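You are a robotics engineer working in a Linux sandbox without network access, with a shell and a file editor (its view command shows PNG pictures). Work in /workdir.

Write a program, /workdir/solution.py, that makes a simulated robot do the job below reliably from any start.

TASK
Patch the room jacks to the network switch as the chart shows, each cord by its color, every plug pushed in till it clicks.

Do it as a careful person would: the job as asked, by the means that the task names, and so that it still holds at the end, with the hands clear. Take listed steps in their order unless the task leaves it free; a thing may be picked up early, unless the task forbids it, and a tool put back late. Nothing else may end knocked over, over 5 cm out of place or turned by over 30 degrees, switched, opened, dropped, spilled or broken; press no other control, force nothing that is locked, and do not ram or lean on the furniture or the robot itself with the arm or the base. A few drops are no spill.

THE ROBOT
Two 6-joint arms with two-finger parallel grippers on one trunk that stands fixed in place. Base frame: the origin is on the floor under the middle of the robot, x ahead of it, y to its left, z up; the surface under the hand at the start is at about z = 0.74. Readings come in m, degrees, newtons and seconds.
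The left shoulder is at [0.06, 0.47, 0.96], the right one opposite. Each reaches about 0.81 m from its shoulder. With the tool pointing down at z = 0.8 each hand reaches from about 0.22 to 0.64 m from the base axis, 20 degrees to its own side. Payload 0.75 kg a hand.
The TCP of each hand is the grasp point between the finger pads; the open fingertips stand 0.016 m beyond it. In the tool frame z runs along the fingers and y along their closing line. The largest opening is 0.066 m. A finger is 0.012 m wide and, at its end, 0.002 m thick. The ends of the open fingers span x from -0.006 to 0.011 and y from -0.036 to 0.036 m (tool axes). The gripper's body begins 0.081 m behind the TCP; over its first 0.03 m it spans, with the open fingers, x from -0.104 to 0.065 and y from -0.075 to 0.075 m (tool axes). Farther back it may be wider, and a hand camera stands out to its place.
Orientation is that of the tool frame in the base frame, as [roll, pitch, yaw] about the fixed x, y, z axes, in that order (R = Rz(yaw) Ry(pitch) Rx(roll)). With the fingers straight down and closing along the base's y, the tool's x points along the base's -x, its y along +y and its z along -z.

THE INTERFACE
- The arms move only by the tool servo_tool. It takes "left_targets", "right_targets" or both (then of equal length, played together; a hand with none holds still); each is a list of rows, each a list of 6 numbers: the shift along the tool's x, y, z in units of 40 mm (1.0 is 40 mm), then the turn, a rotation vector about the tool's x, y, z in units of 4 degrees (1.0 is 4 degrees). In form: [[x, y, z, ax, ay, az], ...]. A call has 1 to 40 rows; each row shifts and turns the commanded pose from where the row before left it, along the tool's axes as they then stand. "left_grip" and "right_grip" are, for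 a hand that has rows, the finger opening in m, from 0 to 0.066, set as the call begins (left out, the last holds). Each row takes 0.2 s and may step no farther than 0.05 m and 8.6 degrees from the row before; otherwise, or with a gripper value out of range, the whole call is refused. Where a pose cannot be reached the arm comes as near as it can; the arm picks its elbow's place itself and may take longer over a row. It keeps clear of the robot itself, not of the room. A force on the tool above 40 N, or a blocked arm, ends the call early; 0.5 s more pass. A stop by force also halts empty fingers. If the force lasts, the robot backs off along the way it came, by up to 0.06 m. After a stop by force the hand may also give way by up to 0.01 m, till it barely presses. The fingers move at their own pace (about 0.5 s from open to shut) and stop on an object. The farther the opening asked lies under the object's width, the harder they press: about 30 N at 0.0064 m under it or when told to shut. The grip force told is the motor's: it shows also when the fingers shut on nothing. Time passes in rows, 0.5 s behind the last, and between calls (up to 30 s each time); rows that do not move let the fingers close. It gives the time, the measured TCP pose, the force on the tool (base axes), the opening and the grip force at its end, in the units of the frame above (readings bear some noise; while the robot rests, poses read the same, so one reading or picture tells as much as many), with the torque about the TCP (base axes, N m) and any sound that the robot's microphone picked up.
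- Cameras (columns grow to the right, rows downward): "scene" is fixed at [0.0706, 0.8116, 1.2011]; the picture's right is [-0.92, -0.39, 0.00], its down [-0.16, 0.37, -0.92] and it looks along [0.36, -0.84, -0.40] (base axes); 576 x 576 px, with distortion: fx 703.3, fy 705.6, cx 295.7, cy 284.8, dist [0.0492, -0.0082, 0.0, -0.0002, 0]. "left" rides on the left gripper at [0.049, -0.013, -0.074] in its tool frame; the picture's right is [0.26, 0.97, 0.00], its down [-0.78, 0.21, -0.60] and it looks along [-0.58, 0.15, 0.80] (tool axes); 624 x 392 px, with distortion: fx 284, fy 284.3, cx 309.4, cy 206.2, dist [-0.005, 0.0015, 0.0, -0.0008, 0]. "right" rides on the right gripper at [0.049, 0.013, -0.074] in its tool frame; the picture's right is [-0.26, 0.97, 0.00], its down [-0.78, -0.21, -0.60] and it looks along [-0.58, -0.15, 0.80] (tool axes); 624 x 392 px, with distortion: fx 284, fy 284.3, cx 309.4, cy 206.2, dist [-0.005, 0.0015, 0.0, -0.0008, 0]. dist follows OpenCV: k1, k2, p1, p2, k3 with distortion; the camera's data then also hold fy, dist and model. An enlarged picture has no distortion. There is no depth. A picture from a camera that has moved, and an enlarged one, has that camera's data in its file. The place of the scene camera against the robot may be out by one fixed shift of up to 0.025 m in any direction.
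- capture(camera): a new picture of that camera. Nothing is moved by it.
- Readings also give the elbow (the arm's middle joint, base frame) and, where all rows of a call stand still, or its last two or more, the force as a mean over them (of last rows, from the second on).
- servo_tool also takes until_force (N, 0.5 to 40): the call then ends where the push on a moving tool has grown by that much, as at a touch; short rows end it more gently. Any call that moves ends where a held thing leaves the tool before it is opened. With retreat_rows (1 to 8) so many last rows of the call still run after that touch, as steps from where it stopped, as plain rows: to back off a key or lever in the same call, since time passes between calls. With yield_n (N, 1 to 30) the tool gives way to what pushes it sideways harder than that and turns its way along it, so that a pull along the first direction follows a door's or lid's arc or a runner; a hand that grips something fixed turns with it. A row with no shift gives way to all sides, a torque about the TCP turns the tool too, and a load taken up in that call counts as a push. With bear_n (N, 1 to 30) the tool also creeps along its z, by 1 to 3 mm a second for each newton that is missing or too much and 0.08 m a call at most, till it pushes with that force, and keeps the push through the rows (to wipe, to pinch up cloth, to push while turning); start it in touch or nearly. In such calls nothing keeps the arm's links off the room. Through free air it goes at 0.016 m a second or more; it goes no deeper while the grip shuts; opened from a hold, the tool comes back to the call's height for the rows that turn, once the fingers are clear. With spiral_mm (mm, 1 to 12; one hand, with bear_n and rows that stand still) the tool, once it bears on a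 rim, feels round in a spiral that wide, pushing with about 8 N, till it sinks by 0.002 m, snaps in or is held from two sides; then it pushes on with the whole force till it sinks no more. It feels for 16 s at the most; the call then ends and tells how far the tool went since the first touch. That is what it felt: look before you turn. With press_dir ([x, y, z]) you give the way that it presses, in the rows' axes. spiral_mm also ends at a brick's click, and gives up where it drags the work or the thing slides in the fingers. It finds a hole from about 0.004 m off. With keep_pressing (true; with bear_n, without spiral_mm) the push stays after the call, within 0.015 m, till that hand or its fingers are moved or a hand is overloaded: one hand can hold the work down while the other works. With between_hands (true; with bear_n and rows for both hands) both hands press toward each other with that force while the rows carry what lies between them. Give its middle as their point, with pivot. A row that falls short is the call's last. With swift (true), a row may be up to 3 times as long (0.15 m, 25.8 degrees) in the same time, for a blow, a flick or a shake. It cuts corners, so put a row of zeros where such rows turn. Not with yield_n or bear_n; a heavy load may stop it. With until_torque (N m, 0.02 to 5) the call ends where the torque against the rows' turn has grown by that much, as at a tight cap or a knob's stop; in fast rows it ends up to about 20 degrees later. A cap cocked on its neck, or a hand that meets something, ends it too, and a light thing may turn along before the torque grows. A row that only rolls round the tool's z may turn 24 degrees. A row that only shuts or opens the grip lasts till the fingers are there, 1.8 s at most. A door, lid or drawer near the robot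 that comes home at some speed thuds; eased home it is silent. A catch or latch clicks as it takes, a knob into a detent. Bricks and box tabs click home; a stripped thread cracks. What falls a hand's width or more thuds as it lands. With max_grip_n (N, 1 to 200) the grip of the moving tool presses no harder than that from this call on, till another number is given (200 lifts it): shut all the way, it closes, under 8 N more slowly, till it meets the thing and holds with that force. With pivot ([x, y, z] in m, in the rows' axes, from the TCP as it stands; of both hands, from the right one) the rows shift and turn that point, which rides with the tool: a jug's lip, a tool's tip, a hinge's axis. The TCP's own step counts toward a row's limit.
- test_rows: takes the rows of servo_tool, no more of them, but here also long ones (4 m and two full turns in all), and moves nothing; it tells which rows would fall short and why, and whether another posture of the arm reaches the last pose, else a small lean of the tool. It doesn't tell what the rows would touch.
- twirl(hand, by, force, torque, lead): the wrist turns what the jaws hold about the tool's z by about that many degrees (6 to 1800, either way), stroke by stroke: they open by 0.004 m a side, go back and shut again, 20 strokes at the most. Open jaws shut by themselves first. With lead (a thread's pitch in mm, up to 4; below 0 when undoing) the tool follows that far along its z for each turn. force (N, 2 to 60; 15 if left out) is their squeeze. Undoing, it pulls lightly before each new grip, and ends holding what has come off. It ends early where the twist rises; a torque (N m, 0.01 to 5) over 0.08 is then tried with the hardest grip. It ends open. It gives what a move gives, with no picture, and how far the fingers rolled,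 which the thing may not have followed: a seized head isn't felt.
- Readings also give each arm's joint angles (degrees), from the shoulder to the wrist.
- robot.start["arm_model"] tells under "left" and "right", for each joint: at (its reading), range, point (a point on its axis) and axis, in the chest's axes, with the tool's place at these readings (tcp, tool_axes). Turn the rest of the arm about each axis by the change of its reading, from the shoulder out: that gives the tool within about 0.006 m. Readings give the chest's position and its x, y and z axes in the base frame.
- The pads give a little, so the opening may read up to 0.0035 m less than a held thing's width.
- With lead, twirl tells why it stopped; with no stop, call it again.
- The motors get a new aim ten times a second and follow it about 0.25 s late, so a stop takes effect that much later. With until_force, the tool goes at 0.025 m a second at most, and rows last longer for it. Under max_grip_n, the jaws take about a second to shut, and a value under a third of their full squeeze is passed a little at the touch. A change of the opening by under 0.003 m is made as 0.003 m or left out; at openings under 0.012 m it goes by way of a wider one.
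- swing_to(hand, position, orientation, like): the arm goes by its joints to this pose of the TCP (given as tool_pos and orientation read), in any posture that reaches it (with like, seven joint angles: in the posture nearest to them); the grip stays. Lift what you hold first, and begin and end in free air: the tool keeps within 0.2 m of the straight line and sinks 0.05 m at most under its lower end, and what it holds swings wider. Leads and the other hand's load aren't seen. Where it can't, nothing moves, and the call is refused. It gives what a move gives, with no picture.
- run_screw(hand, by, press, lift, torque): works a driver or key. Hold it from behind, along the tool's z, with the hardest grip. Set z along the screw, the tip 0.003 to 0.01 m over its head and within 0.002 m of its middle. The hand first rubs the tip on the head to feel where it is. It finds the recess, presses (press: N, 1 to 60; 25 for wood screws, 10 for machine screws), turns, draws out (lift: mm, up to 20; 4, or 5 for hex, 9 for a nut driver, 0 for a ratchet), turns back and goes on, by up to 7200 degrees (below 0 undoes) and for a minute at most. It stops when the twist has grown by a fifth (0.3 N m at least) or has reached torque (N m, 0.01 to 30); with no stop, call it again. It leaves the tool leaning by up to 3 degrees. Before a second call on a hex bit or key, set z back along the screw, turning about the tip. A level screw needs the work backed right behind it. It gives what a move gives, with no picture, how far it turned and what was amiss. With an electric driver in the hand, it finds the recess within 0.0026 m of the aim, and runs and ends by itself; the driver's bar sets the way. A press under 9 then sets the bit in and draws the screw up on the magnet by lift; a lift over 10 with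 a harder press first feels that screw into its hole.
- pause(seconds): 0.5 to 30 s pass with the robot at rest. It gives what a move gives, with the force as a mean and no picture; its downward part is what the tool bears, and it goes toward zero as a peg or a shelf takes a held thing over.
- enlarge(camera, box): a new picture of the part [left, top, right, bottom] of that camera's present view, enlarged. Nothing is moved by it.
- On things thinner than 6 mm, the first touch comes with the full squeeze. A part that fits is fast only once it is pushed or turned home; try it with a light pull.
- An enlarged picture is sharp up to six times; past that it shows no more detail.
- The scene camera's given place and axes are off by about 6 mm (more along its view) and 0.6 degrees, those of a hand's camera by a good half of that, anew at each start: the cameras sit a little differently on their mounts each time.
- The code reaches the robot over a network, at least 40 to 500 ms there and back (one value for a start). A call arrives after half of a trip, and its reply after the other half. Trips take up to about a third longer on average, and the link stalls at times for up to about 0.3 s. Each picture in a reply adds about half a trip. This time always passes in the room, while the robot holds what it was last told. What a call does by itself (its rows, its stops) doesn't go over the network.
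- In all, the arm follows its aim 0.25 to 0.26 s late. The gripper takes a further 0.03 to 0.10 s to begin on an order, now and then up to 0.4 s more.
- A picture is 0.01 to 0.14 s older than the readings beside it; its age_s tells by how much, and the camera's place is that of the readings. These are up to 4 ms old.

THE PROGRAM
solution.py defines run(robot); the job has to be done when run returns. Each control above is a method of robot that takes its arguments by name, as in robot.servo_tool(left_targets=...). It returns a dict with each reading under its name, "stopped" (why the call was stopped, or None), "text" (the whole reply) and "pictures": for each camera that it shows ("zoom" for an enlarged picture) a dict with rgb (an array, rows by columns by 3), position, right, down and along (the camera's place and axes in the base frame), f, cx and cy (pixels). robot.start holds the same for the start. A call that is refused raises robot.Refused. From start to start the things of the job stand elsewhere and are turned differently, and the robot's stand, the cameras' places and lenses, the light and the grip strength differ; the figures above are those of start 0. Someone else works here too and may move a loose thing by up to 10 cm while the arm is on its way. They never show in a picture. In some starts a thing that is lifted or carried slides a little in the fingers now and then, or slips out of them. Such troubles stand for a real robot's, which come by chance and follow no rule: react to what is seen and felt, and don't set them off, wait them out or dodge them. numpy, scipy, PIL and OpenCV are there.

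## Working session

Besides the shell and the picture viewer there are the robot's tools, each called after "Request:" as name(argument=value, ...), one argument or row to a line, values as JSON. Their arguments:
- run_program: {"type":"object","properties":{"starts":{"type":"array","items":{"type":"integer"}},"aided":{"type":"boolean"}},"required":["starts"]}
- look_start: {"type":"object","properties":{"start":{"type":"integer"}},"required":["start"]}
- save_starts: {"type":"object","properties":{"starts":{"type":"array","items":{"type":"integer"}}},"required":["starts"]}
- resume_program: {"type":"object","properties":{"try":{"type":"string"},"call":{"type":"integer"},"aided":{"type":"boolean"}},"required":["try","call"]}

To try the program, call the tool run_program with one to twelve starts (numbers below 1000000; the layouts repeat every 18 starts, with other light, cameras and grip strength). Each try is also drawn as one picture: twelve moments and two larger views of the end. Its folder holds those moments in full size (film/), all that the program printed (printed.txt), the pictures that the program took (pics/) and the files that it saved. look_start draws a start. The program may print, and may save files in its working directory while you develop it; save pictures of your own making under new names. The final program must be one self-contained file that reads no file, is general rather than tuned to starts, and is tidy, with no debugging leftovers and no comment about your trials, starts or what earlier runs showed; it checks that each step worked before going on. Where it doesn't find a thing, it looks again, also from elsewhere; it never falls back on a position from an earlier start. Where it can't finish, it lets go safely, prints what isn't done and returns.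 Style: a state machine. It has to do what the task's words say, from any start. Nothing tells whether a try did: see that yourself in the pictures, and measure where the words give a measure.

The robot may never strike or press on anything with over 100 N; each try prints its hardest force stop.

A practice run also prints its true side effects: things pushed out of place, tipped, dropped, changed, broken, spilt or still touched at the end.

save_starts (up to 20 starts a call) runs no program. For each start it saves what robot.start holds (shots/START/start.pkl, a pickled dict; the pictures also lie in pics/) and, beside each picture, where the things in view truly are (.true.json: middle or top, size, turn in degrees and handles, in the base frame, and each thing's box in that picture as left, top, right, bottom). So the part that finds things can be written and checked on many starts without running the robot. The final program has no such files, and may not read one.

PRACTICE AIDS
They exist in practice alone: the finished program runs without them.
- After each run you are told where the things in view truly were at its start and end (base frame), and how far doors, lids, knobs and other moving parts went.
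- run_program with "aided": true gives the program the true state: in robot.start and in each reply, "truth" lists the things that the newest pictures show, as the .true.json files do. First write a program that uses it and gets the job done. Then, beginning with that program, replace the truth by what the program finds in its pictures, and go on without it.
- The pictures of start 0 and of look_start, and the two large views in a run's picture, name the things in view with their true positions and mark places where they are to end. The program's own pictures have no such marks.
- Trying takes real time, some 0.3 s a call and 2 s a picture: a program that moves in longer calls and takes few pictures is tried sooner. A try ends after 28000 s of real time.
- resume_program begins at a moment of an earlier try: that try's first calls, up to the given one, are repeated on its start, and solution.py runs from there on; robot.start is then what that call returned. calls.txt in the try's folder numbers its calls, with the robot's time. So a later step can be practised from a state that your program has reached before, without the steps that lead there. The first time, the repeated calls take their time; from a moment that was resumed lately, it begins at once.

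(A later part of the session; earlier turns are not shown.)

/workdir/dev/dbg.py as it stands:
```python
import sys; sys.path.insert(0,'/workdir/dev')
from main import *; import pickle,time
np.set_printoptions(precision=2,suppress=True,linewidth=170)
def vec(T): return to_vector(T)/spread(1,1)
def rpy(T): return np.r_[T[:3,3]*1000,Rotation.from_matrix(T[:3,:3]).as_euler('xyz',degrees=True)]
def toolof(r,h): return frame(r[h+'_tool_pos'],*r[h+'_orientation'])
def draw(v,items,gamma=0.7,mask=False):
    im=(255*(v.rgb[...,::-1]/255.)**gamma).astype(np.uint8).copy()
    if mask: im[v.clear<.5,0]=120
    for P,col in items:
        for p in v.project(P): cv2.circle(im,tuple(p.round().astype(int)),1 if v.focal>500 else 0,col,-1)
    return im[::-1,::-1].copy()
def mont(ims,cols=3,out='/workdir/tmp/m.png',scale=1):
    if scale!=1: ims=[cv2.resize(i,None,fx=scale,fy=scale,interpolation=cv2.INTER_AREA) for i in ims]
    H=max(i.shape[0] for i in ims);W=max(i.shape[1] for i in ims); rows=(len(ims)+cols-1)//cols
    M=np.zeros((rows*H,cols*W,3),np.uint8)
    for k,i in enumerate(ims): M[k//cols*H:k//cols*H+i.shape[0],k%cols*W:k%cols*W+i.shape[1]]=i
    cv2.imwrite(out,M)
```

```bash
cd /workdir && cat src/40_plan.py src/50_job.py
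```

```text
# ---------------------------------------------------------------- planning

# Sections of a finger (z, front x, back x, thickness) and the rest of the hand, in tool axes.
FINGER_SECTIONS = np.array([[-80, -20, 20, 42], [-45, -20, 20, 40], [-26, -16, 21, 33], [-18, -12, 18, 24],
                            [-7, -8, 15, 14], [16, 0, 10, 2.5]]) * MM
HAND_BODY = np.vstack([grid([-45, -10, 25], np.linspace(-80, 80, 5), [-81, -111]), grid([-104], [-25, 25], [-90, -111]),
                       grid([35, 65], [-35, 0, 35], [-62, -95]), grid([-25, 25], [-25, 25], [-140, -170, -200])]) * MM
TRUNK = (np.array([[-0.3, -0.7, 0], [0.168, 0.7, 0.842]]),
         np.array([[-0.3, 0.36, 0], [0.16, 0.7, 1.0]]), np.array([[-0.3, -0.7, 0], [0.16, -0.36, 1.0]]))
HOVER = 60 * MM
CARRY_Z = JACK_Z + 25 * MM
STANDOFF = 35 * MM
LEAST_MARGIN = 2.0

Plug = namedtuple("Plug", "colour pose")
Grasp = namedtuple("Grasp", "tool opening widths cost")
Plan = namedtuple("Plan", "arm plug jack grasp resting cost")


def finger_skin():
    heights = np.concatenate([np.arange(16, -30, -4), np.arange(-34, -81, -9)]) * MM
    front, back, thickness = (np.interp(heights, FINGER_SECTIONS[:, 0], column) for column in FINGER_SECTIONS.T[1:])
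    return np.vstack([np.column_stack([front + share * (back - front), thickness, heights]) for share in np.linspace(0, 1, 4)])


FINGER_SKIN = finger_skin()


def hand_points(opening):
    return np.vstack([finger_points(FINGER_SKIN, side, opening) for side in (1, -1)] + [HAND_BODY])


def fingertips_at(tool, place):
    """The tool pose, shifted so that the middle of the fingers' ends is at the place."""
    return shifted(tool, place - apply(tool, (TIP_FRONT + TIP_BACK) / 2 * [1, 0, 1]))


def boot_grasp(pitch, turn=0):
    """A firm hold on the boot's flat sides, level with the plug's axis."""
    tool = fingertips_at(leaning((0, 0, 0), turn, pitch), np.array([-9.5, 0, -1.2]) * MM)
    return Grasp(tool, 22 * MM, (11.3 * MM, 14.6 * MM), abs(pitch - 18) / 7 + turn / 60)


def cone_pinch(roll, turn):
    """A hold on the round cone, which lets the hand lean aside."""
    tool = frame(roll=roll) @ leaning((0, 0, 0), turn)
    tool = fingertips_at(tool, np.array([-31.5 * MM, 0, 0]) + 2.2 * MM * tool[:3, 2])
    return Grasp(tool, 17 * MM, (3.5 * MM, 14.6 * MM), 4 + abs(roll) / 10 + turn / 180)


INSERTING_GRASPS = [boot_grasp(pitch) for pitch in (18, 25, 32)]
MOVING_GRASPS = ([boot_grasp(pitch, turn) for pitch in (0, 18, 32) for turn in (0, 180)]
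                 + [cone_pinch(roll, turn) for roll in (0, 15, -15, 24, -24, 32, -32) for turn in (0, 180)])


def backed_off(tool, length):
    return tool @ frame((0, 0, -length))


def plug_at_jack(panel, jack, depth, across=(0, 0)):
    """The pose of a plug whose tip is this deep in the jack."""
    return panel @ frame((depth - NOSE[1, 0], JACK_Y[jack] + across[0], across[1]))


def carrying_way(start, end, grasp):
    """Tool poses that lift a held plug, carry it over what lies about and lower it at the end pose."""
    return [shifted(plug, (0, 0, CARRY_Z - plug[2, 3])) @ grasp for plug in (start, end)] + [end @ grasp]


class Table:
    """What lies before the panel, and the moves that this leaves room for."""

    CELL = 3 * MM
    AXES = np.arange(0.1, 0.7, CELL), np.arange(-0.6, 0.7, CELL)

    def __init__(self, arms, panel, filled):
        self.arms, self.panel, self.filled = arms, panel, filled
        self.plugs = []
        self.cords = np.zeros([len(axis) for axis in self.AXES], np.float32)

    def note_cords(self, view, tool):
        pixels = view.project(apply(inverse(tool), grid(*self.AXES, [TABLE_Z + CORD_RADIUS])))
        coloured = np.maximum.reduce([view.likeness(colour) for colour in COLOURS]) * view.clear
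        self.cords = np.maximum(self.cords, sample(coloured, pixels).reshape(self.cords.shape))

    def clutter(self, points):
        """The share of the points (last axis but one) that have a cord or a plug under them."""
        cells = (points[..., :2] - [axis[0] for axis in self.AXES]) / self.CELL
        return sample(self.cords, cells[..., ::-1]).mean(-1)

    def room(self, tool, opening, filled):
        """How far the hand stays from fixed things on its way to the pose."""
        points = np.vstack([apply(backed_off(tool, length), hand_points(opening)) for length in (0, 12 * MM, 30 * MM, HOVER)])
        local = apply(inverse(self.panel), points)
        boxes = [box_of(ROOM_JACKS), box_of(SWITCH_JACKS), PLATE]
        boxes += [PLUG_BODY + plug_at_jack(np.eye(4), jack, SEATED_DEPTH)[:3, 3] for jack in filled]
        return min(min(distance_to_box(local, box).min() for box in boxes),
                   min(distance_to_box(points, box).min() for box in TRUNK))

    def hindrance(self, plug, pose, grasp, filled):
        """A cost for how tight it is around the plug, if it lay at the pose; None where the hand has no room."""
        tool = pose @ grasp.tool
        room = self.room(tool, grasp.opening, filled)
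        if room < (3 * MM if grasp.widths[0] > 10 * MM else -2 * MM):
            return None
        fingers = apply(tool, hand_points(grasp.opening))
        gap = min([distance_to_box(apply(inverse(other.pose), fingers), PLUG_BODY).min()
                   for other in self.plugs if other is not plug] + [1.0])
        beside = apply(tool, grid([0, 5, 10], [-1, 1], [16]) * [MM, grasp.opening / 2 + 2 * MM, MM])
        return grasp.cost + max(0, 7 - room / MM) + 1.5 * max(0, 1 - gap / MM) + 5 * self.clutter(beside)

    @staticmethod
    def strain(arm, start, end, grasp):
        """A cost for how near its joints' ends the arm comes in a carry; None where it can't be done."""
        tool = start @ grasp.tool
        way = [tool] + carrying_way(start, end, grasp.tool)
        ends = [backed_off(tool, HOVER), backed_off(way[-1], HOVER)]
        if arm.margin(way + ends) < LEAST_MARGIN:
            return None
        track = arm.tracks(arm.joints_for(tool), way[1:], 60 * MM)
        turn = wrap(np.diff([facing(arm.forward(joints)) for joints in track])).sum()
        margin = min(joint_margin(track), arm.margin(ends))
        return None if margin < LEAST_MARGIN or abs(turn) > 185 else max(0, 12 - margin) / 3

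    def insertion(self, plug, jack, pose=None):
        """The best plan to take a plug from the pose straight into its jack, or None."""
        pose, plans = plug.pose if pose is None else pose, []
        if pose[2, 2] < 0.85:
            return None
        for grasp in INSERTING_GRASPS:
            cost = self.hindrance(plug, pose, grasp, self.filled)
            for arm in self.arms * (cost is not None):
                reserve = arm.margin([plug_at_jack(self.panel, jack, SEATED_DEPTH + 5 * MM) @ grasp.tool])
                if reserve > LEAST_MARGIN:
                    strain = self.strain(arm, pose, plug_at_jack(self.panel, jack, -STANDOFF), grasp)
                    if strain is not None:
                        plans.append(Plan(arm, plug, jack, grasp, None, cost + strain + max(0, 12 - reserve) / 2))
        return min(plans, key=lambda plan: plan.cost, default=None)

    def resting_places(self, plug, jack):
        """Free places on the table for a plug, as poses, the nearer and clearer ones first."""
        places = apply(self.panel, grid(np.arange(-0.2, -0.069, 0.013), np.arange(-0.26, 0.261, 0.02), [0]))
        places[:, 2] = TABLE_Z + BOOT[1, 2]
        held_by = [plug_at_jack(self.panel, other, 0)[:3, 3] for other, colour in self.filled.items() if colour == plug.colour]
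        for anchor in held_by:
            places = places[np.linalg.norm(places - anchor, axis=1) < CORD_SPAN]
        footprint = np.vstack([grid(np.arange(-42, 19, 4), np.arange(-9, 10, 3), [0]), grid([-16, -12, -8, -4], [-15, -12, 12, 15], [0])]) * MM
        lying, options = heading(plug.pose), []
        for yaw in lying - np.sign(lying) * np.arange(0, abs(lying) + 30, 30):
            clutter = self.clutter(places[:, None] + apply(frame(yaw=yaw), footprint))
            costs = (60 * clutter + 25 * np.linalg.norm(places - plug.pose[:3, 3], axis=1) + abs(yaw - lying) / 60
                     + 10 * np.linalg.norm(places - plug_at_jack(self.panel, jack, -0.08)[:3, 3], axis=1))
            options += [(cost, place, yaw) for cost, place in zip(costs, places)]
        return [frame(place, yaw=yaw) for _, place, yaw in sorted(options, key=lambda option: option[0])]

    def holds(self, plug, filled):
        """The ways to take hold of a plug only to move it, as (cost, arm, grasp), the best first."""
        holds = []
        for grasp in MOVING_GRASPS:
            cost, tool = self.hindrance(plug, plug.pose, grasp, filled), plug.pose @ grasp.tool
            for arm in self.arms * (cost is not None):
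                margin = arm.margin([tool, backed_off(tool, HOVER)])
                if margin > LEAST_MARGIN:
                    holds.append((cost + max(0, 12 - margin) / 3, arm, grasp))
        return sorted(holds, key=lambda hold: hold[0])

    def relay(self, plug, jack, holds):
        """A plan to lay a plug where it can then be taken into its jack, or None."""
        for resting in self.resting_places(plug, jack)[:1200] * bool(holds):
            for cost, arm, grasp in holds[:6]:
                if (arm.margin([resting @ grasp.tool]) > LEAST_MARGIN and self.hindrance(plug, resting, grasp, self.filled) is not None
                        and self.strain(arm, plug.pose, resting, grasp) is not None):
                    onward = self.insertion(plug, jack, resting)
                    if onward and onward.cost < 4 and self.room(resting @ onward.grasp.tool, 45 * MM, self.filled) > 5 * MM:
                        return Plan(arm, plug, jack, grasp, resting, cost + 8)
                    break
        return None

    def shadow(self, plug, jack):
        """How much harder the other plugs are to take once this jack is filled."""
        def cost(other, filled):
            costs = [self.hindrance(other, other.pose, grasp, filled) for grasp in MOVING_GRASPS]
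            return min([each for each in costs if each is not None], default=60)

        near = [other for other in self.plugs if other is not plug and distance(other.pose, plug_at_jack(self.panel, jack, 0)) < 0.14]
        return sum(cost(other, [*self.filled, jack]) - cost(other, self.filled) for other in near)

    def pairings(self, chart):
        """Which plug goes to which jack. Of a cord's two plugs the left one takes the left jack, so it gets no loop."""
        for colour, jacks in chart.items():
            plugs = [plug for plug in self.plugs if plug.colour == colour]
            if plugs:
                left = sum(plug.pose[:3, 1] for plug in plugs)
                plugs.sort(key=lambda plug: -plug.pose[:3, 3] @ left)
                yield from zip(plugs, [jack for jack in sorted(jacks) if jack not in self.filled])


# ---------------------------------------------------------------- the job

SAFE_Z = 0.88
ENTRY_OFFSETS = np.array([[0, 0], [0, 0], [0, 0.9], [0, -0.9], [0.9, 0], [-0.9, 0]]) * MM
MOST_SETBACKS = 30


class Job:
    """The state machine. Each state does one step, checks it and returns the next state."""

    def __init__(self, robot):
        self.robot = robot
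        self.arms = [Arm(robot, name) for name in ("left", "right")]
        self.calibration = self.chart = self.table = self.plan = None
        self.filled, self.failures, self.relayed = {}, Counter(), None
        self.held = self.facing_panel = None
        self.entries = 0

    def run(self):
        state = self.find_panel
        while state:
            note("STATE", state.__name__)  #D
            try:
                state = state()
            except (Setback, self.robot.Refused) as setback:
                note("SETBACK", state.__name__, setback)  #D
                self.failures[self.plan.jack if self.plan else None] += 1
                state = None if self.failures.total() > MOST_SETBACKS + 5 else self.recover
        self.report()

    def report(self):
        if not self.chart:
            print("Not done: the panel or its chart was not found.")
            return
        missing = [f"{colour} in jack {jack + 1} from the left"
                   for colour, jacks in self.chart.items() for jack in jacks if jack not in self.filled]
        print("Not done: " + ", ".join(missing) if missing else "All plugs are in.")

    @property
    def panel(self):
        return self.calibration.panel

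    @property
    def empty_jacks(self):
        return [jack for jack in ALL_JACKS if jack not in self.filled]

    # ---- moving and looking

    @staticmethod
    def go(arm, goal, grip=None):
        """Takes the hand to the goal, above everything that stands on the table."""
        ends = [shifted(pose, (0, 0, max(0, SAFE_Z - pose[2, 3]))) for pose in (arm.pose, goal)]
        if distance(arm.pose, ends[0]) > 5 * MM:
            arm.travel(ends[0])
        arm.travel(ends[1], goal, grip=grip, rest=2)

    def park(self, arm):
        goal = leaning((0.30, 0.45 * arm.side, 1.02))
        if distance(arm.pose, goal) > 30 * MM:
            self.go(arm, goal)

    def bring(self, arm, goal, grip=WIDE_OPEN):
        """Only one hand is before the panel at a time."""
        for other in self.arms:
            if other is not arm:
                self.park(other)
        self.arm = arm
        self.go(arm, goal, grip)

    def lookout(self, arm, place, yaw=0, pitch=0):
        """A tool pose given in the panel's frame, drawn toward the arm's side till it can be reached."""
        poses = [self.panel @ leaning(np.add(place, (0, arm.side * aside, 0)), yaw, pitch) for aside in np.arange(0, 0.3, 0.02)]
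        return next((pose for pose in poses if arm.margin([pose]) > 8), poses[-1])

    def sight_panel(self, view, wide=14 * MM):
        """Finds the panel near where it is expected, and calibrates the arm by it. Returns its pose or None."""
        arm = self.arm
        pose = inverse(arm.pose) @ self.panel
        steps = np.arange(-wide, wide + 0.1 * MM, 0.75 * MM)
        pose = best_shift(view, jack_edges(view, self.empty_jacks, 2 * MM), pose, grid([-8 * MM, 0, 8 * MM], steps, steps))
        pose, share, count = fit_pose([view], lambda view, _: panel_outline(view, self.empty_jacks), pose, spread(15, 4), (2, 1.2, 0.6, 0.3))
        note("  panel", arm.name, rpy(inverse(self.panel) @ arm.pose @ pose), round(share, 2), count)  #D
        if share < 0.6 or count < 40:
            snap("nopanel", view, [(apply(pose, np.vstack([e.points for e in panel_outline(view, self.empty_jacks)])), (0, 0, 255))])  #D
            return None
        self.calibration.learn(arm, pose)
        return arm.pose @ pose

    def spot_plugs(self, view):
        """Adds the plugs that the view shows on the table."""
        arm, table, tool = self.arm, self.table, self.arm.pose
        seated = [view.project(apply(inverse(tool) @ plug_at_jack(self.panel, jack, SEATED_DEPTH), BOOT.mean(0))) for jack in self.filled]
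        for colour in self.chart:
            for place in boot_places(view, tool, colour, apply(self.panel, (-0.17, 0, 0))[:2], (0.19, 0.42)):
                pixel = view.project(apply(inverse(tool), place))
                known = [apply(plug.pose, BOOT.mean(0)) for plug in table.plugs if plug.colour == colour]
                if (not self.unseen(colour) or apply(inverse(self.panel), place)[0] > -5 * MM
                        or any(np.linalg.norm(pixel - other) < 12 for other in seated)
                        or any(np.linalg.norm(place - other) < 14 * MM for other in known)):
                    continue
                pose, rating = match_plug(view, tool, colour, place, range(0, 360, 10))
                if rating < 0.45:
                    continue
                close = arm.look_closely(view, apply(pose, corners([[-0.045, -0.02, -0.01], [0.025, 0.02, 0.01]])))
                pose, share = fit_lying_plug(close, colour, pose)
                rating = rate_plug(close, colour, pose, np.zeros((1, 3)))[0]
                note("  plug", colour, rpy(inverse(self.panel) @ tool @ pose), round(share, 2), round(rating, 2))  #D
                snap("plug", close, [(plugpts(close, pose), (0, 255, 255))])  #D
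                place = apply(tool @ pose, BOOT.mean(0))
                if rating > 0.65 and share > 0.5 and all(np.linalg.norm(place - other) > 12 * MM for other in known):
                    table.plugs.append(Plug(colour, without_roll(tool @ pose)))

    def unseen(self, colour):
        return 2 - list(self.filled.values()).count(colour) - sum(plug.colour == colour for plug in self.table.plugs)

    def sight_plug(self, expected, wide):
        """The pose of the plug that is to be taken, which lies within this distance of the expected pose."""
        arm, colour = self.arm, self.plan.plug.colour
        view, pose = arm.look(), inverse(arm.pose) @ expected
        steps = np.linspace(-wide, wide, 9)
        shifts = grid(steps, steps, steps)
        pose = shifted(pose, shifts[(rate_plug(view, colour, pose, shifts) - np.linalg.norm(shifts, axis=1)).argmax()])
        close = arm.look_closely(view, apply(pose, corners(PLUG_BODY + [[-6 * MM], [6 * MM]])))
        pose, share = fit_lying_plug(close, colour, pose)
        rating = rate_plug(close, colour, pose, np.zeros((1, 3)))[0]
        note("  sight plug", rpy(inverse(expected) @ arm.pose @ pose), round(share, 2), round(rating, 2))  #D
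        snap("sight", close, [(plugpts(close, pose), (0, 255, 255))])  #D
        if rating < 0.55 or share < 0.4 or abs(heading(inverse(expected) @ arm.pose @ pose)) > 15:
            raise Setback("the plug is not where it was")
        return without_roll(arm.pose @ pose)

    def sight_held(self, view, depth=0.0):
        """Measures how the plug sits between the fingers."""
        arm = self.arm
        close = arm.look_closely(view, apply(self.held, np.array([[-41, -6, -7], [-41, 6, -7], [18, -10, 8], [18, 10, 8]]) * MM))
        pose, share = fit_held_plug(close, self.held, depth)
        slip = self.plan.grasp.tool @ pose
        note("  held", rpy(slip), round(share, 2))  #D
        snap("held", close, [(plugpts(close, pose), (0, 255, 255))])  #D
        gripped = apply(inverse(pose), (TIP_FRONT + TIP_BACK) / 2)
        if share < 0.5 or not -19 * MM < gripped[0] < -5 * MM or abs(gripped[2]) > 4.5 * MM or abs(slip[2, 0]) > 0.25:
            raise Setback("the plug sits badly in the fingers")
        self.held = pose

    def sight_jack(self, view, deviations, reaches_mm):
        """Measures where the jack is that the held plug points at."""
        arm, middle = self.arm, frame((0, JACK_Y[self.plan.jack], 0))
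        pose = inverse(arm.pose) @ self.facing_panel @ middle
        close = arm.look_closely(view, apply(pose, grid([0], [-16, 16], [-7, 20]) * MM))

        def outline(view, _):
            found = panel_outline(view, self.empty_jacks)
            for edges in found:
                edges.points = edges.points - middle[:3, 3]
            return found

        seen, share, count = fit_pose([view, close], outline, pose, deviations, reaches_mm)
        note("  jack", rpy(inverse(pose) @ seen), round(share, 2), count)  #D
        snap("jack", close, [(apply(seen, np.vstack([e.points for e in outline(view, seen)])), (0, 0, 255))])  #D
        if share > 0.45 and count > 30:
            self.facing_panel = arm.pose @ seen @ inverse(middle)

    def tool_at_jack(self, depth):
        across = ENTRY_OFFSETS[self.entries % len(ENTRY_OFFSETS)]
        return plug_at_jack(self.facing_panel, self.plan.jack, depth, across) @ inverse(self.held)

    def depth_read(self):
        return apply(inverse(self.facing_panel) @ self.arm.pose @ self.held, (NOSE[1, 0], 0, 0))[0]

    def holding(self):
        return self.held is not None and self.plan.grasp.widths[0] < self.arm.opening < self.plan.grasp.widths[1]

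    def let_go(self):
        self.held = None
        self.arm.play([], grip=self.plan.grasp.opening, rest=3)
        self.arm.travel(backed_off(self.arm.pose, 50 * MM), step=12 * MM, free=False)

    # ---- states

    def find_panel(self):
        for x, z, pitch in ((0.32, 0.92, 40), (0.28, 0.96, 30), (0.38, 0.90, 40)):
            for arm, y in itertools.product(self.arms, (0.15, 0.02, 0.32)):
                self.bring(arm, leaning((x, y * arm.side, z), 0, pitch))
                view = arm.look()
                seen = search_panel(view, arm.pose)
                if seen is not None:
                    self.calibration = Calibration(self.arms, arm.pose @ seen)
                    self.calibration.learn(arm, seen)
                    return self.calibrate
        return self.withdraw

    def calibrate(self):
        """Each arm looks at the panel from several sides, to learn the errors of its readings."""
        for arm in sorted(self.arms, key=lambda arm: arm is not self.arm):
            self.bring(arm, self.lookout(arm, (-0.14, 0, 0.13), 0, 40))
            seen = search_panel(arm.look(), arm.pose)
            if seen is not None:
                self.calibration.learn(arm, seen)
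            for place, yaw, pitch in (((-0.09, 0.05, 0.07), 0, 20), ((-0.12, 0.15, 0.08), -35, 10), ((-0.11, 0, 0.08), 30, 15)):
                arm.travel(self.lookout(arm, np.multiply(place, (1, arm.side, 1)), yaw * arm.side, pitch), rest=2)
                self.sight_panel(arm.look())
        note("PANEL", rpy(self.panel))  #D
        return self.read_chart

    def read_chart(self):
        self.chart = {"blue": (0, 6), "red": (1, 8), "green": (3, 7), "yellow": (5, 10)}
        return self.survey

    def survey(self):
        """Looks over the table till all loose plugs are found."""
        self.plan = None
        if len(self.filled) == 2 * len(self.chart):
            return self.withdraw
        self.table = Table(self.arms, self.panel, self.filled)
        arms = sorted(self.arms, key=lambda arm: arm is not self.arm)
        for aside, arm in itertools.product((0, 0.2), arms):
            for x, pitch in ((-0.16, 15), (-0.16, 0), (-0.24, 0)):
                self.bring(arm, self.lookout(arm, (x, aside * arm.side, 0.2), -10 * arm.side, pitch))
                view = arm.look()
                self.sight_panel(view)
                snap("scan", view)  #D
                self.table.note_cords(view, arm.pose)
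                self.spot_plugs(view)
            if not any(self.unseen(colour) for colour in self.chart):
                break
        self.table.panel = self.panel
        show_table(self)  #D
        return self.choose

    def choose(self):
        """Picks the next plug: those near the panel first, before plugged cords hang over them."""
        table, pairs = self.table, list(self.table.pairings(self.chart))
        if self.relayed:
            laid = [plug for plug in table.plugs if plug.colour == self.relayed.plug.colour and distance(plug.pose, self.relayed.resting) < 0.04]
            pairs = [(plug, self.relayed.jack) for plug in laid[:1]] or pairs
            self.relayed = None

        def delay(pair):
            plug, jack = pair
            before_panel = -apply(inverse(self.panel), plug.pose[:3, 3])[0]
            return 60 * before_panel + table.shadow(plug, jack) + 5 * self.failures[jack] - 4 * (plug.colour in self.filled.values())

        for plug, jack in sorted(pairs, key=delay):
            self.plan = table.insertion(plug, jack)
            if not self.plan or self.plan.cost > 8 or self.failures[jack] % 3 == 2:
                self.plan = table.relay(plug, jack, table.holds(plug, self.filled)) or self.plan
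            if self.plan:
                show_plan(self)  #D
                return self.take
        raise Setback("no plug that can be taken was seen")

    def take(self):
        """Closes in on the plug, looking again on the way, and grips it."""
        arm, plug, grasp = self.plan.arm, self.plan.plug.pose, self.plan.grasp
        self.bring(arm, backed_off(plug @ grasp.tool, HOVER), grasp.opening)
        plug = self.sight_plug(plug, 16 * MM)
        for height, tolerance, wide in ((20 * MM, 2 * MM, 5 * MM), (0, 1.2 * MM, 3 * MM)):
            goal = backed_off(plug @ grasp.tool, height)
            arm.travel(goal, step=8 * MM, free=height > 0)
            arm.settle(goal, tolerance, tries=3)
            plug = self.sight_plug(plug, wide)
        miss = inverse(plug @ grasp.tool) @ arm.pose
        note("  before closing", rpy(miss), arm.force)  #D
        if np.linalg.norm(miss[:3, 3]) > 2 * MM:
            arm.settle(plug @ grasp.tool, 1.2 * MM, tries=2)
        arm.play([], grip=0, rest=4)
        self.held = inverse(arm.pose) @ plug
        self.held[1, 3] = 0
        note("  closed", arm.opening, arm.force)  #D
        if not self.holding():
            raise Setback("the fingers missed the plug")
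        return self.lay_down if self.plan.resting is not None else self.carry

    def lay_down(self):
        arm, grasp = self.arm, self.plan.grasp.tool
        way = carrying_way(arm.pose @ inverse(grasp), shifted(self.plan.resting, (0, 0, MM)), grasp)
        arm.travel(backed_off(arm.pose, 25 * MM), *way, step=15 * MM, free=False)
        arm.settle(way[-1], 2 * MM, tries=2, weights=(0.3, 0.3, 1))
        self.let_go()
        self.relayed = self.plan
        return self.survey

    def carry(self):
        arm = self.arm
        self.sight_held(arm.look())
        way = carrying_way(arm.pose @ self.held, plug_at_jack(self.panel, self.plan.jack, -STANDOFF), inverse(self.held))
        arm.travel(*way, step=20 * MM, rest=2)
        if not self.holding():
            raise Setback("the plug slipped out")
        self.facing_panel, self.entries = self.sight_panel(arm.look(), 11 * MM), 0
        if self.facing_panel is None:
            raise Setback("the jack is not in sight")
        return self.aim

    def aim(self):
        """Brings the plug's tip before the jack, measuring both at each step."""
        arm = self.arm
        arm.travel(self.tool_at_jack(-22 * MM), step=10 * MM, free=not self.entries)
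        self.sight_held(arm.look())
        arm.travel(self.tool_at_jack(-14 * MM))
        self.sight_jack(arm.look(), spread(3, 0.5), (2, 1.2, 0.6, 0.3, 0.3))
        arm.travel(self.tool_at_jack(-9 * MM))
        view = arm.look()
        self.sight_jack(view, spread(0.7, 0.3), (0.8, 0.5, 0.3, 0.3))
        self.sight_held(view)
        return self.push

    def push(self):
        """Eases the nose in, then pushes harder and harder till the latch clicks."""
        arm = self.arm
        for depth in (-5, -2, 1, 3):
            arm.travel(self.tool_at_jack(depth * MM), free=depth < 0)
            show_tip(self, depth)  #D
        arm.clicked = False
        for force in range(3, 31, 3):
            arm.press(self.tool_at_jack(self.depth_read() + MM), force * self.facing_panel[:3, 0])
            show_tip(self, f"{force} N")  #D
            if arm.clicked:
                return self.release
            if force >= 6 and self.depth_read() < 3 * MM:
                break
        self.entries += 1
        if self.entries == len(ENTRY_OFFSETS):
            raise Setback("the plug doesn't go in")
        arm.relax()
        return self.aim

    def release(self):
        self.filled[self.plan.jack] = self.plan.plug.colour
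        self.arm.relax()
        self.let_go()
        return self.survey

    def recover(self):
        """After a setback: leaves a plug that has clicked in, lays any other down, and starts afresh."""
        arm = self.arm
        if self.held is not None:
            plug = arm.pose @ self.held
            if arm.clicked and distance(plug, plug_at_jack(self.panel, self.plan.jack, SEATED_DEPTH)) < 15 * MM:
                return self.release
            if arm.opening > 3 * MM and plug[2, 3] > TABLE_Z + 20 * MM:
                local = inverse(self.panel) @ plug
                clear = shifted(arm.pose, self.panel[:3, 0] * min(0, -0.1 - local[0, 3]))
                self.held = None
                arm.travel(clear, shifted(clear, (0, 0, TABLE_Z + 9 * MM - plug[2, 3])), step=15 * MM, free=False)
            self.let_go()
        elif arm.pose[2, 3] < JACK_Z:
            arm.travel(backed_off(arm.pose, 40 * MM), free=False)
        if self.failures.total() > MOST_SETBACKS:
            return self.withdraw
        return self.survey if self.chart else self.find_panel

    def withdraw(self):
        for arm in sorted(self.arms, key=lambda arm: arm is not self.arm):
            self.park(arm)
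        return None


def run(robot):
    Job(robot).run()
```

```bash
cd /workdir && cat src/10_geometry.py dev/header.py dev/replay.py tmp/j.py
```

```text
import itertools
from collections import Counter, namedtuple

import cv2
import numpy as np
from scipy.ndimage import gaussian_filter1d
from scipy.spatial.transform import Rotation

MM = 0.001
DEG = np.pi / 180
TABLE_Z = 0.74
COLOURS = ("blue", "red", "green", "yellow")

# Panel frame: origin on the front faces, midway along the row of jacks; x into the jacks, z up.
ROOM_JACKS = 175 * MM - 30 * MM * np.arange(6)
SWITCH_JACKS = -55 * MM - 30 * MM * np.arange(5)
JACK_Y = np.concatenate([ROOM_JACKS, SWITCH_JACKS])
JACK_HALF = np.array([6.5, 4.53]) * MM
JACK_Z = TABLE_Z + 50 * MM
ALL_JACKS = range(len(JACK_Y))
BOX_BOTTOM, BOX_TOP, BOX_DEPTH, BOX_MARGIN = -30.3 * MM, 39.5 * MM, 75 * MM, 23 * MM
PLATE = np.array([[-10 * MM, -210 * MM, TABLE_Z - JACK_Z], [85 * MM, 210 * MM, BOX_BOTTOM]])
SEATED_DEPTH = 11.8 * MM

# Plug frame: origin where the nose meets the boot; x toward the tip, z toward the contacts.
NOSE = np.array([[0, -6.02, -4.23], [13.17, 6.02, 4.23]]) * MM
BOOT = np.array([[-23.8, -7.0, -6.38], [0, 7.0, 6.38]]) * MM
CONE = np.array([[-36.4, -4.2, -4.2], [-23.8, 4.2, 4.2]]) * MM
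CONE_RADII, CORD_RADIUS = np.array([2.87, 4.76]) * MM, 2.3 * MM
NOSE_ROUNDING, BOOT_ROUNDING = 0.54 * MM, 1.96 * MM
CONTACT_X, CONTACT_Y = np.array([8.92, 12.76]) * MM, np.linspace(-3.54, 3.54, 8) * MM

PLUG_BODY = np.array([[CONE[0, 0], *BOOT[0, 1:]], [NOSE[1, 0], *BOOT[1, 1:]]])
CORD_SPAN = 0.31

# A finger in tool axes, y counted outward from its pad.
TIP_FRONT = np.array([0, -0.1, 16]) * MM
TIP_BACK = np.array([9.6, -0.1, 16]) * MM
FINGER_RIDGE = np.array([-16, 4.4, -30]) * MM
FINGER_PARTS = (
    np.array([[0, -0.1, 16], [9.8, -0.1, 16], [10.2, 2.5, 16], [0, 2.5, 16], [-16, 4.4, -30],
              [20, 2.2, -30], [21, 24, -28], [-16, 24, -28]]) * MM,
    np.array([[-16, 4.4, -30], [20, 2.2, -30], [21, 33, -24], [-16, 33, -24], [-20, 6, -62],
              [20, 4, -62], [20, 52, -62], [-20, 52, -62], [20, 46, -34], [-20, 46, -34]]) * MM,
)


# ---------------------------------------------------------------- frames

def frame(position=(0, 0, 0), roll=0.0, pitch=0.0, yaw=0.0):
    """A 4 x 4 pose from a position and fixed-axis angles in degrees."""
    pose = np.eye(4)
    pose[:3, :3] = Rotation.from_euler("xyz", [roll, pitch, yaw], degrees=True).as_matrix()
    pose[:3, 3] = position
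    return pose


def from_vector(vector):
    pose = np.eye(4)
    pose[:3, :3] = Rotation.from_rotvec(vector[3:]).as_matrix()
    pose[:3, 3] = vector[:3]
    return pose


def to_vector(pose):
    return np.concatenate([pose[:3, 3], Rotation.from_matrix(pose[:3, :3]).as_rotvec()])


def inverse(pose):
    result = np.eye(4)
    result[:3, :3] = pose[:3, :3].T
    result[:3, 3] = -pose[:3, :3].T @ pose[:3, 3]
    return result


def apply(pose, points):
    return np.asarray(points) @ pose[:3, :3].T + pose[:3, 3]


def shifted(pose, shift):
    result = pose.copy()
    result[:3, 3] += shift
    return result


def unit(vectors):
    return vectors / (np.linalg.norm(vectors, axis=-1, keepdims=True) + 1e-12)


def heading(pose):
    return np.arctan2(pose[1, 0], pose[0, 0]) / DEG


def wrap(degrees):
    return (degrees + 180) % 360 - 180


def ramp(values, low, high):
    return np.clip((values - low) / (high - low), 0, 1)


def grid(*axes):
    return np.stack(np.meshgrid(*axes, indexing="ij"), -1).reshape(-1, len(axes))


def corners(box):
    return grid(*np.asarray(box).T)


def spread(shift_mm, turn_degrees):
    """Standard deviations of a pose: three shifts, then three turns."""
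    return np.concatenate([np.ones(3) * shift_mm * MM, np.ones(3) * turn_degrees * DEG])


def behind_box(eye, points, box):
    """Which points the box hides from the eye."""
    sight = points - eye + 1e-12
    near, far = (box[0] - eye) / sight, (box[1] - eye) / sight
    enter, leave = np.minimum(near, far).max(-1), np.maximum(near, far).min(-1)
    return (enter < leave) & (enter < 0.997) & (leave > 0)


def distance_to_box(points, box):
    """Each point's distance from the box; below 0 inside of it."""
    beyond = abs(points - box.mean(0)) - (box[1] - box[0]) / 2
    return np.linalg.norm(np.maximum(beyond, 0), axis=-1) + np.minimum(beyond.max(-1), 0)


def distance(first, second):
    return np.linalg.norm(first[:3, 3] - second[:3, 3])


def camera_pose(picture):
    u, _, v = np.linalg.svd(np.column_stack([picture["right"], picture["down"], picture["along"]]))
    pose = np.eye(4)
    pose[:3, :3], pose[:3, 3] = u @ v, picture["position"]
    return pose


def finger_points(points, side, opening):
    return (points + [0, opening / 2, 0]) * [1, side, 1]


import pickle as _pickle, time as _time, traceback as _tb
import numpy as _np
_np.set_printoptions(precision=2, suppress=True, linewidth=200)
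_LOG = []
_STATE = {"n": 0, "file": None, "shots": 0, "t": 0}
def extra(r):
    return [l for l in r["text"].split("\n") if not l.startswith(("t:", "left_", "right_", "chest", "left joints", "right joints"))]
def note(*a):
    if _STATE["file"]: print(f"[{_STATE['n']}]", *a, file=_STATE["file"], flush=True)
def rpy(T):
    return _np.r_[T[:3, 3] * 1000, Rotation.from_matrix(T[:3, :3]).as_euler("xyz", degrees=True)].round(1)
def snap(name, v, items=()):
    if not _STATE["file"]: return
    im = (255 * (v.rgb[..., ::-1] / 255.) ** 0.7).astype(_np.uint8).copy()
    for P, col in items:
        for p in v.project(P): cv2.circle(im, tuple(p.round().astype(int)), 1 if v.focal > 500 else 0, col, -1)
    cv2.imwrite(f"s{_STATE['n']:04d}_{name}.jpg", im[::-1, ::-1], [1, 88])
def plugpts(v, T):
    return apply(T, _np.vstack([e.points[::2] for e in plug_by_contrast(False)(v, T)[:4]]))
def keep(name, obj):
    if _STATE["file"]: _LOG.append((_STATE["n"], "keep", name, _pickle.loads(_pickle.dumps(obj))))
class Recorder:
    def __init__(s, robot):
        s._r = robot; s.start = robot.start; s.Refused = robot.Refused; s.truth = robot.start.get("truth")
        _STATE["file"] = open("log.txt", "w"); s._store("start", {}, robot.start)
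    def _store(s, name, k, r):
        q = dict(r); q["pictures"] = {c: {a: b for a, b in p.items() if a != "rgb"} for c, p in (r.get("pictures") or {}).items()}
        _LOG.append((_STATE["n"], name, k, q))
    def __getattr__(s, name):
        def call(**k):
            r = getattr(s._r, name)(**k); _STATE["n"] += 1; s._store(name, k, r)
            if r.get("truth") is not None: s.truth = r["truth"]
            if name not in ("capture", "enlarge") and extra(r): note("  !!", extra(r))
            return r
        return call
    def close(s):
        _pickle.dump(_LOG, open("log.pkl", "wb"))
def truths(job, colour):
    return [(t['centre'], t['yaw'], t['tilt']) for t in (getattr(job.robot, 'truth', None) or []) if t['name'] == colour + ' plug']
def show_tip(job, tag):
    a = job.arm; note("  tip", tag, rpy(inverse(plug_at_jack(job.facing_panel, job.plan.jack, 0)) @ a.pose @ job.held), a.force.round(), a.clicked)
def show_plan(job):
    p = job.plan; g = Rotation.from_matrix((p.grasp.tool @ FINGERS_DOWN)[:3, :3]).as_euler("xyz", degrees=True).round()
    note("PLAN", p.arm.name, p.plug.colour, rpy(inverse(job.panel) @ p.plug.pose), "jack", p.jack, "grasp", g, "rest", None if p.resting is None else rpy(inverse(job.panel) @ p.resting), round(p.cost, 1))
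def show_table(job):
    t = job.table; keep("table", (t.panel, dict(t.filled), [tuple(p) for p in t.plugs], t.cords.astype(_np.float16), [a.errors for a in job.arms]))
def logged_run(robot):
    robot = Recorder(robot)
    try: Job(robot).run()
    except Exception: note(_tb.format_exc()); raise
    finally: robot.close()
import sys; sys.path.insert(0,'/workdir/dev')
from dbg import *
import main, glob, json, os
FILES={}
def load(run):
    d=sorted(glob.glob(f'/workdir/runs/{run}*'))[0]; L=pickle.load(open(d+'/log.pkl','rb'))
    fs=sorted(glob.glob(d+'/pics/*.png'),key=lambda f:int(os.path.basename(f).split('_')[0])); fs=[f for f in fs if not os.path.basename(f).startswith('000')]
    es=[e for e in L if e[1] in('capture','enlarge')]
    assert len(fs)==len(es),(len(fs),len(es))
    FILES[d]={e[0]:f for e,f in zip(es,fs)}
    return d,L
def pic(d,e,cam=None):
    n,_,_,r=e; cam=cam or list(r['pictures'])[0]; p=dict(r['pictures'][cam]); p['rgb']=cv2.imread(FILES[d][n] if n else f'{d}/pics/000_{cam}.png')[...,::-1].copy(); return p
def call(L,n): return next(e for e in L if e[0]==n and e[1]!='keep')
class Fake:
    def __init__(s,d,L):
        s.start=dict(L[0][3]); s.start['pictures']={c:pic(d,L[0],c) for c in ('left','right')}
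import sys,cv2,glob,numpy as np
# j.py run cols scale call-number-or-pattern ... : montage of a run's debug pictures
d=sorted(glob.glob(f'/workdir/runs/{sys.argv[1]}*'))[0]; cols=int(sys.argv[2]); sc=float(sys.argv[3]); ims=[]
for a in sys.argv[4:]:
    if a.startswith('p'): sys.path.insert(0,'/workdir/dev'); import replay; replay.FILES or replay.load(sys.argv[1]); fs=[replay.FILES[d][int(a[1:])]]
    elif a.isdigit(): fs=sorted(glob.glob(f'{d}/s{int(a):04d}_*.jpg'))
    else: fs=sorted(glob.glob(f'{d}/{a}'))
    for f in fs:
        im=cv2.imread(f)
        if '/pics/' in f:
            im=(255*(im/255.)**.7).astype(np.uint8)
            if im.shape[0]!=im.shape[1]: im=im[::-1,::-1].copy()
        if sc!=1: im=cv2.resize(im,None,fx=sc,fy=sc,interpolation=cv2.INTER_AREA if sc<1 else cv2.INTER_CUBIC)
        cv2.putText(im,f.split('/')[-1][:-4],(3,14),0,0.5,(0,255,255),1); ims.append(im)
H=max(i.shape[0] for i in ims);W=max(i.shape[1] for i in ims); rows=(len(ims)+cols-1)//cols
M=np.zeros((rows*H,cols*W,3),np.uint8)
for k,i in enumerate(ims): M[k//cols*H:k//cols*H+i.shape[0],k%cols*W:k%cols*W+i.shape[1]]=i
cv2.imwrite('/workdir/tmp/m.png',M)
```

Request:
run_program(
  starts=[0],
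  aided=true,
)

```text
start 0: the program did not end by itself; ended at 21600 s after 15598 calls; force stops 14, the hardest at 53 N; side effects: none; picture: runs/022_start0/film.png
truly, at the start (base frame, m): blue patch cord middle [0.338, -0.068, 0.743]; blue plug middle [0.263, 0.029, 0.746], turned 21.0 degrees; blue plug middle [0.306, 0.053, 0.746], turned 24.0 degrees; red patch cord middle [0.307, 0.31, 0.744]; red plug middle [0.361, 0.202, 0.746], turned -141.0 degrees; red plug middle [0.399, 0.222, 0.746], turned -143.0 degrees; green patch cord middle [0.352, -0.078, 0.746]; green plug middle [0.389, 0.04, 0.747], turned -29.0 degrees; green plug middle [0.431, 0.019, 0.747], turned -29.0 degrees; yellow patch cord middle [0.256, 0.265, 0.743]; yellow plug middle [0.247, 0.138, 0.746], turned -176.0 degrees; yellow plug middle [0.293, 0.148, 0.746], turned -170.0 degrees; beige star tile middle [0.37, -0.285, 0.745], turned -89.0 degrees; black and red corner tile middle [0.46, -0.285, 0.745], turned -88.0 degrees; black border strip middle [0.285, -0.315, 0.747], turned -90.0 degrees; plain red tile middle [0.55, -0.285, 0.745], turned -2.0 degrees
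truly, at the end (base frame, m): blue patch cord middle [0.198, 0.099, 0.679]; red patch cord middle [0.355, 0.137, 0.773]; red plug middle [0.453, 0.011, 0.79], turned -92.0 degrees; red plug middle [0.452, 0.269, 0.79], turned -87.0 degrees; green patch cord middle [0.246, 0.171, 0.754]; green plug middle [0.315, 0.306, 0.748], turned -127.0 degrees; green plug middle [0.341, 0.049, 0.747], turned -4.0 degrees; yellow patch cord middle [0.294, 0.083, 0.764]; yellow plug middle [0.333, -0.061, 0.747], turned -131.0 degrees; yellow plug middle [0.453, 0.149, 0.79], turned -88.0 degrees; green tile spacer middle [0.295, -0.481, 0.753], turned -90.0 degrees; green tile spacer middle [0.295, -0.428, 0.753], turned -90.0 degrees; plain red tile middle [0.37, -0.37, 0.745], turned -3.0 degrees; black border strip middle [0.285, -0.315, 0.747], turned -90.0 degrees; black and red corner tile middle [0.46, -0.37, 0.745], turned -87.0 degrees; tile layout board middle [0.465, -0.56, 0.75], turned -90.0 degrees
```

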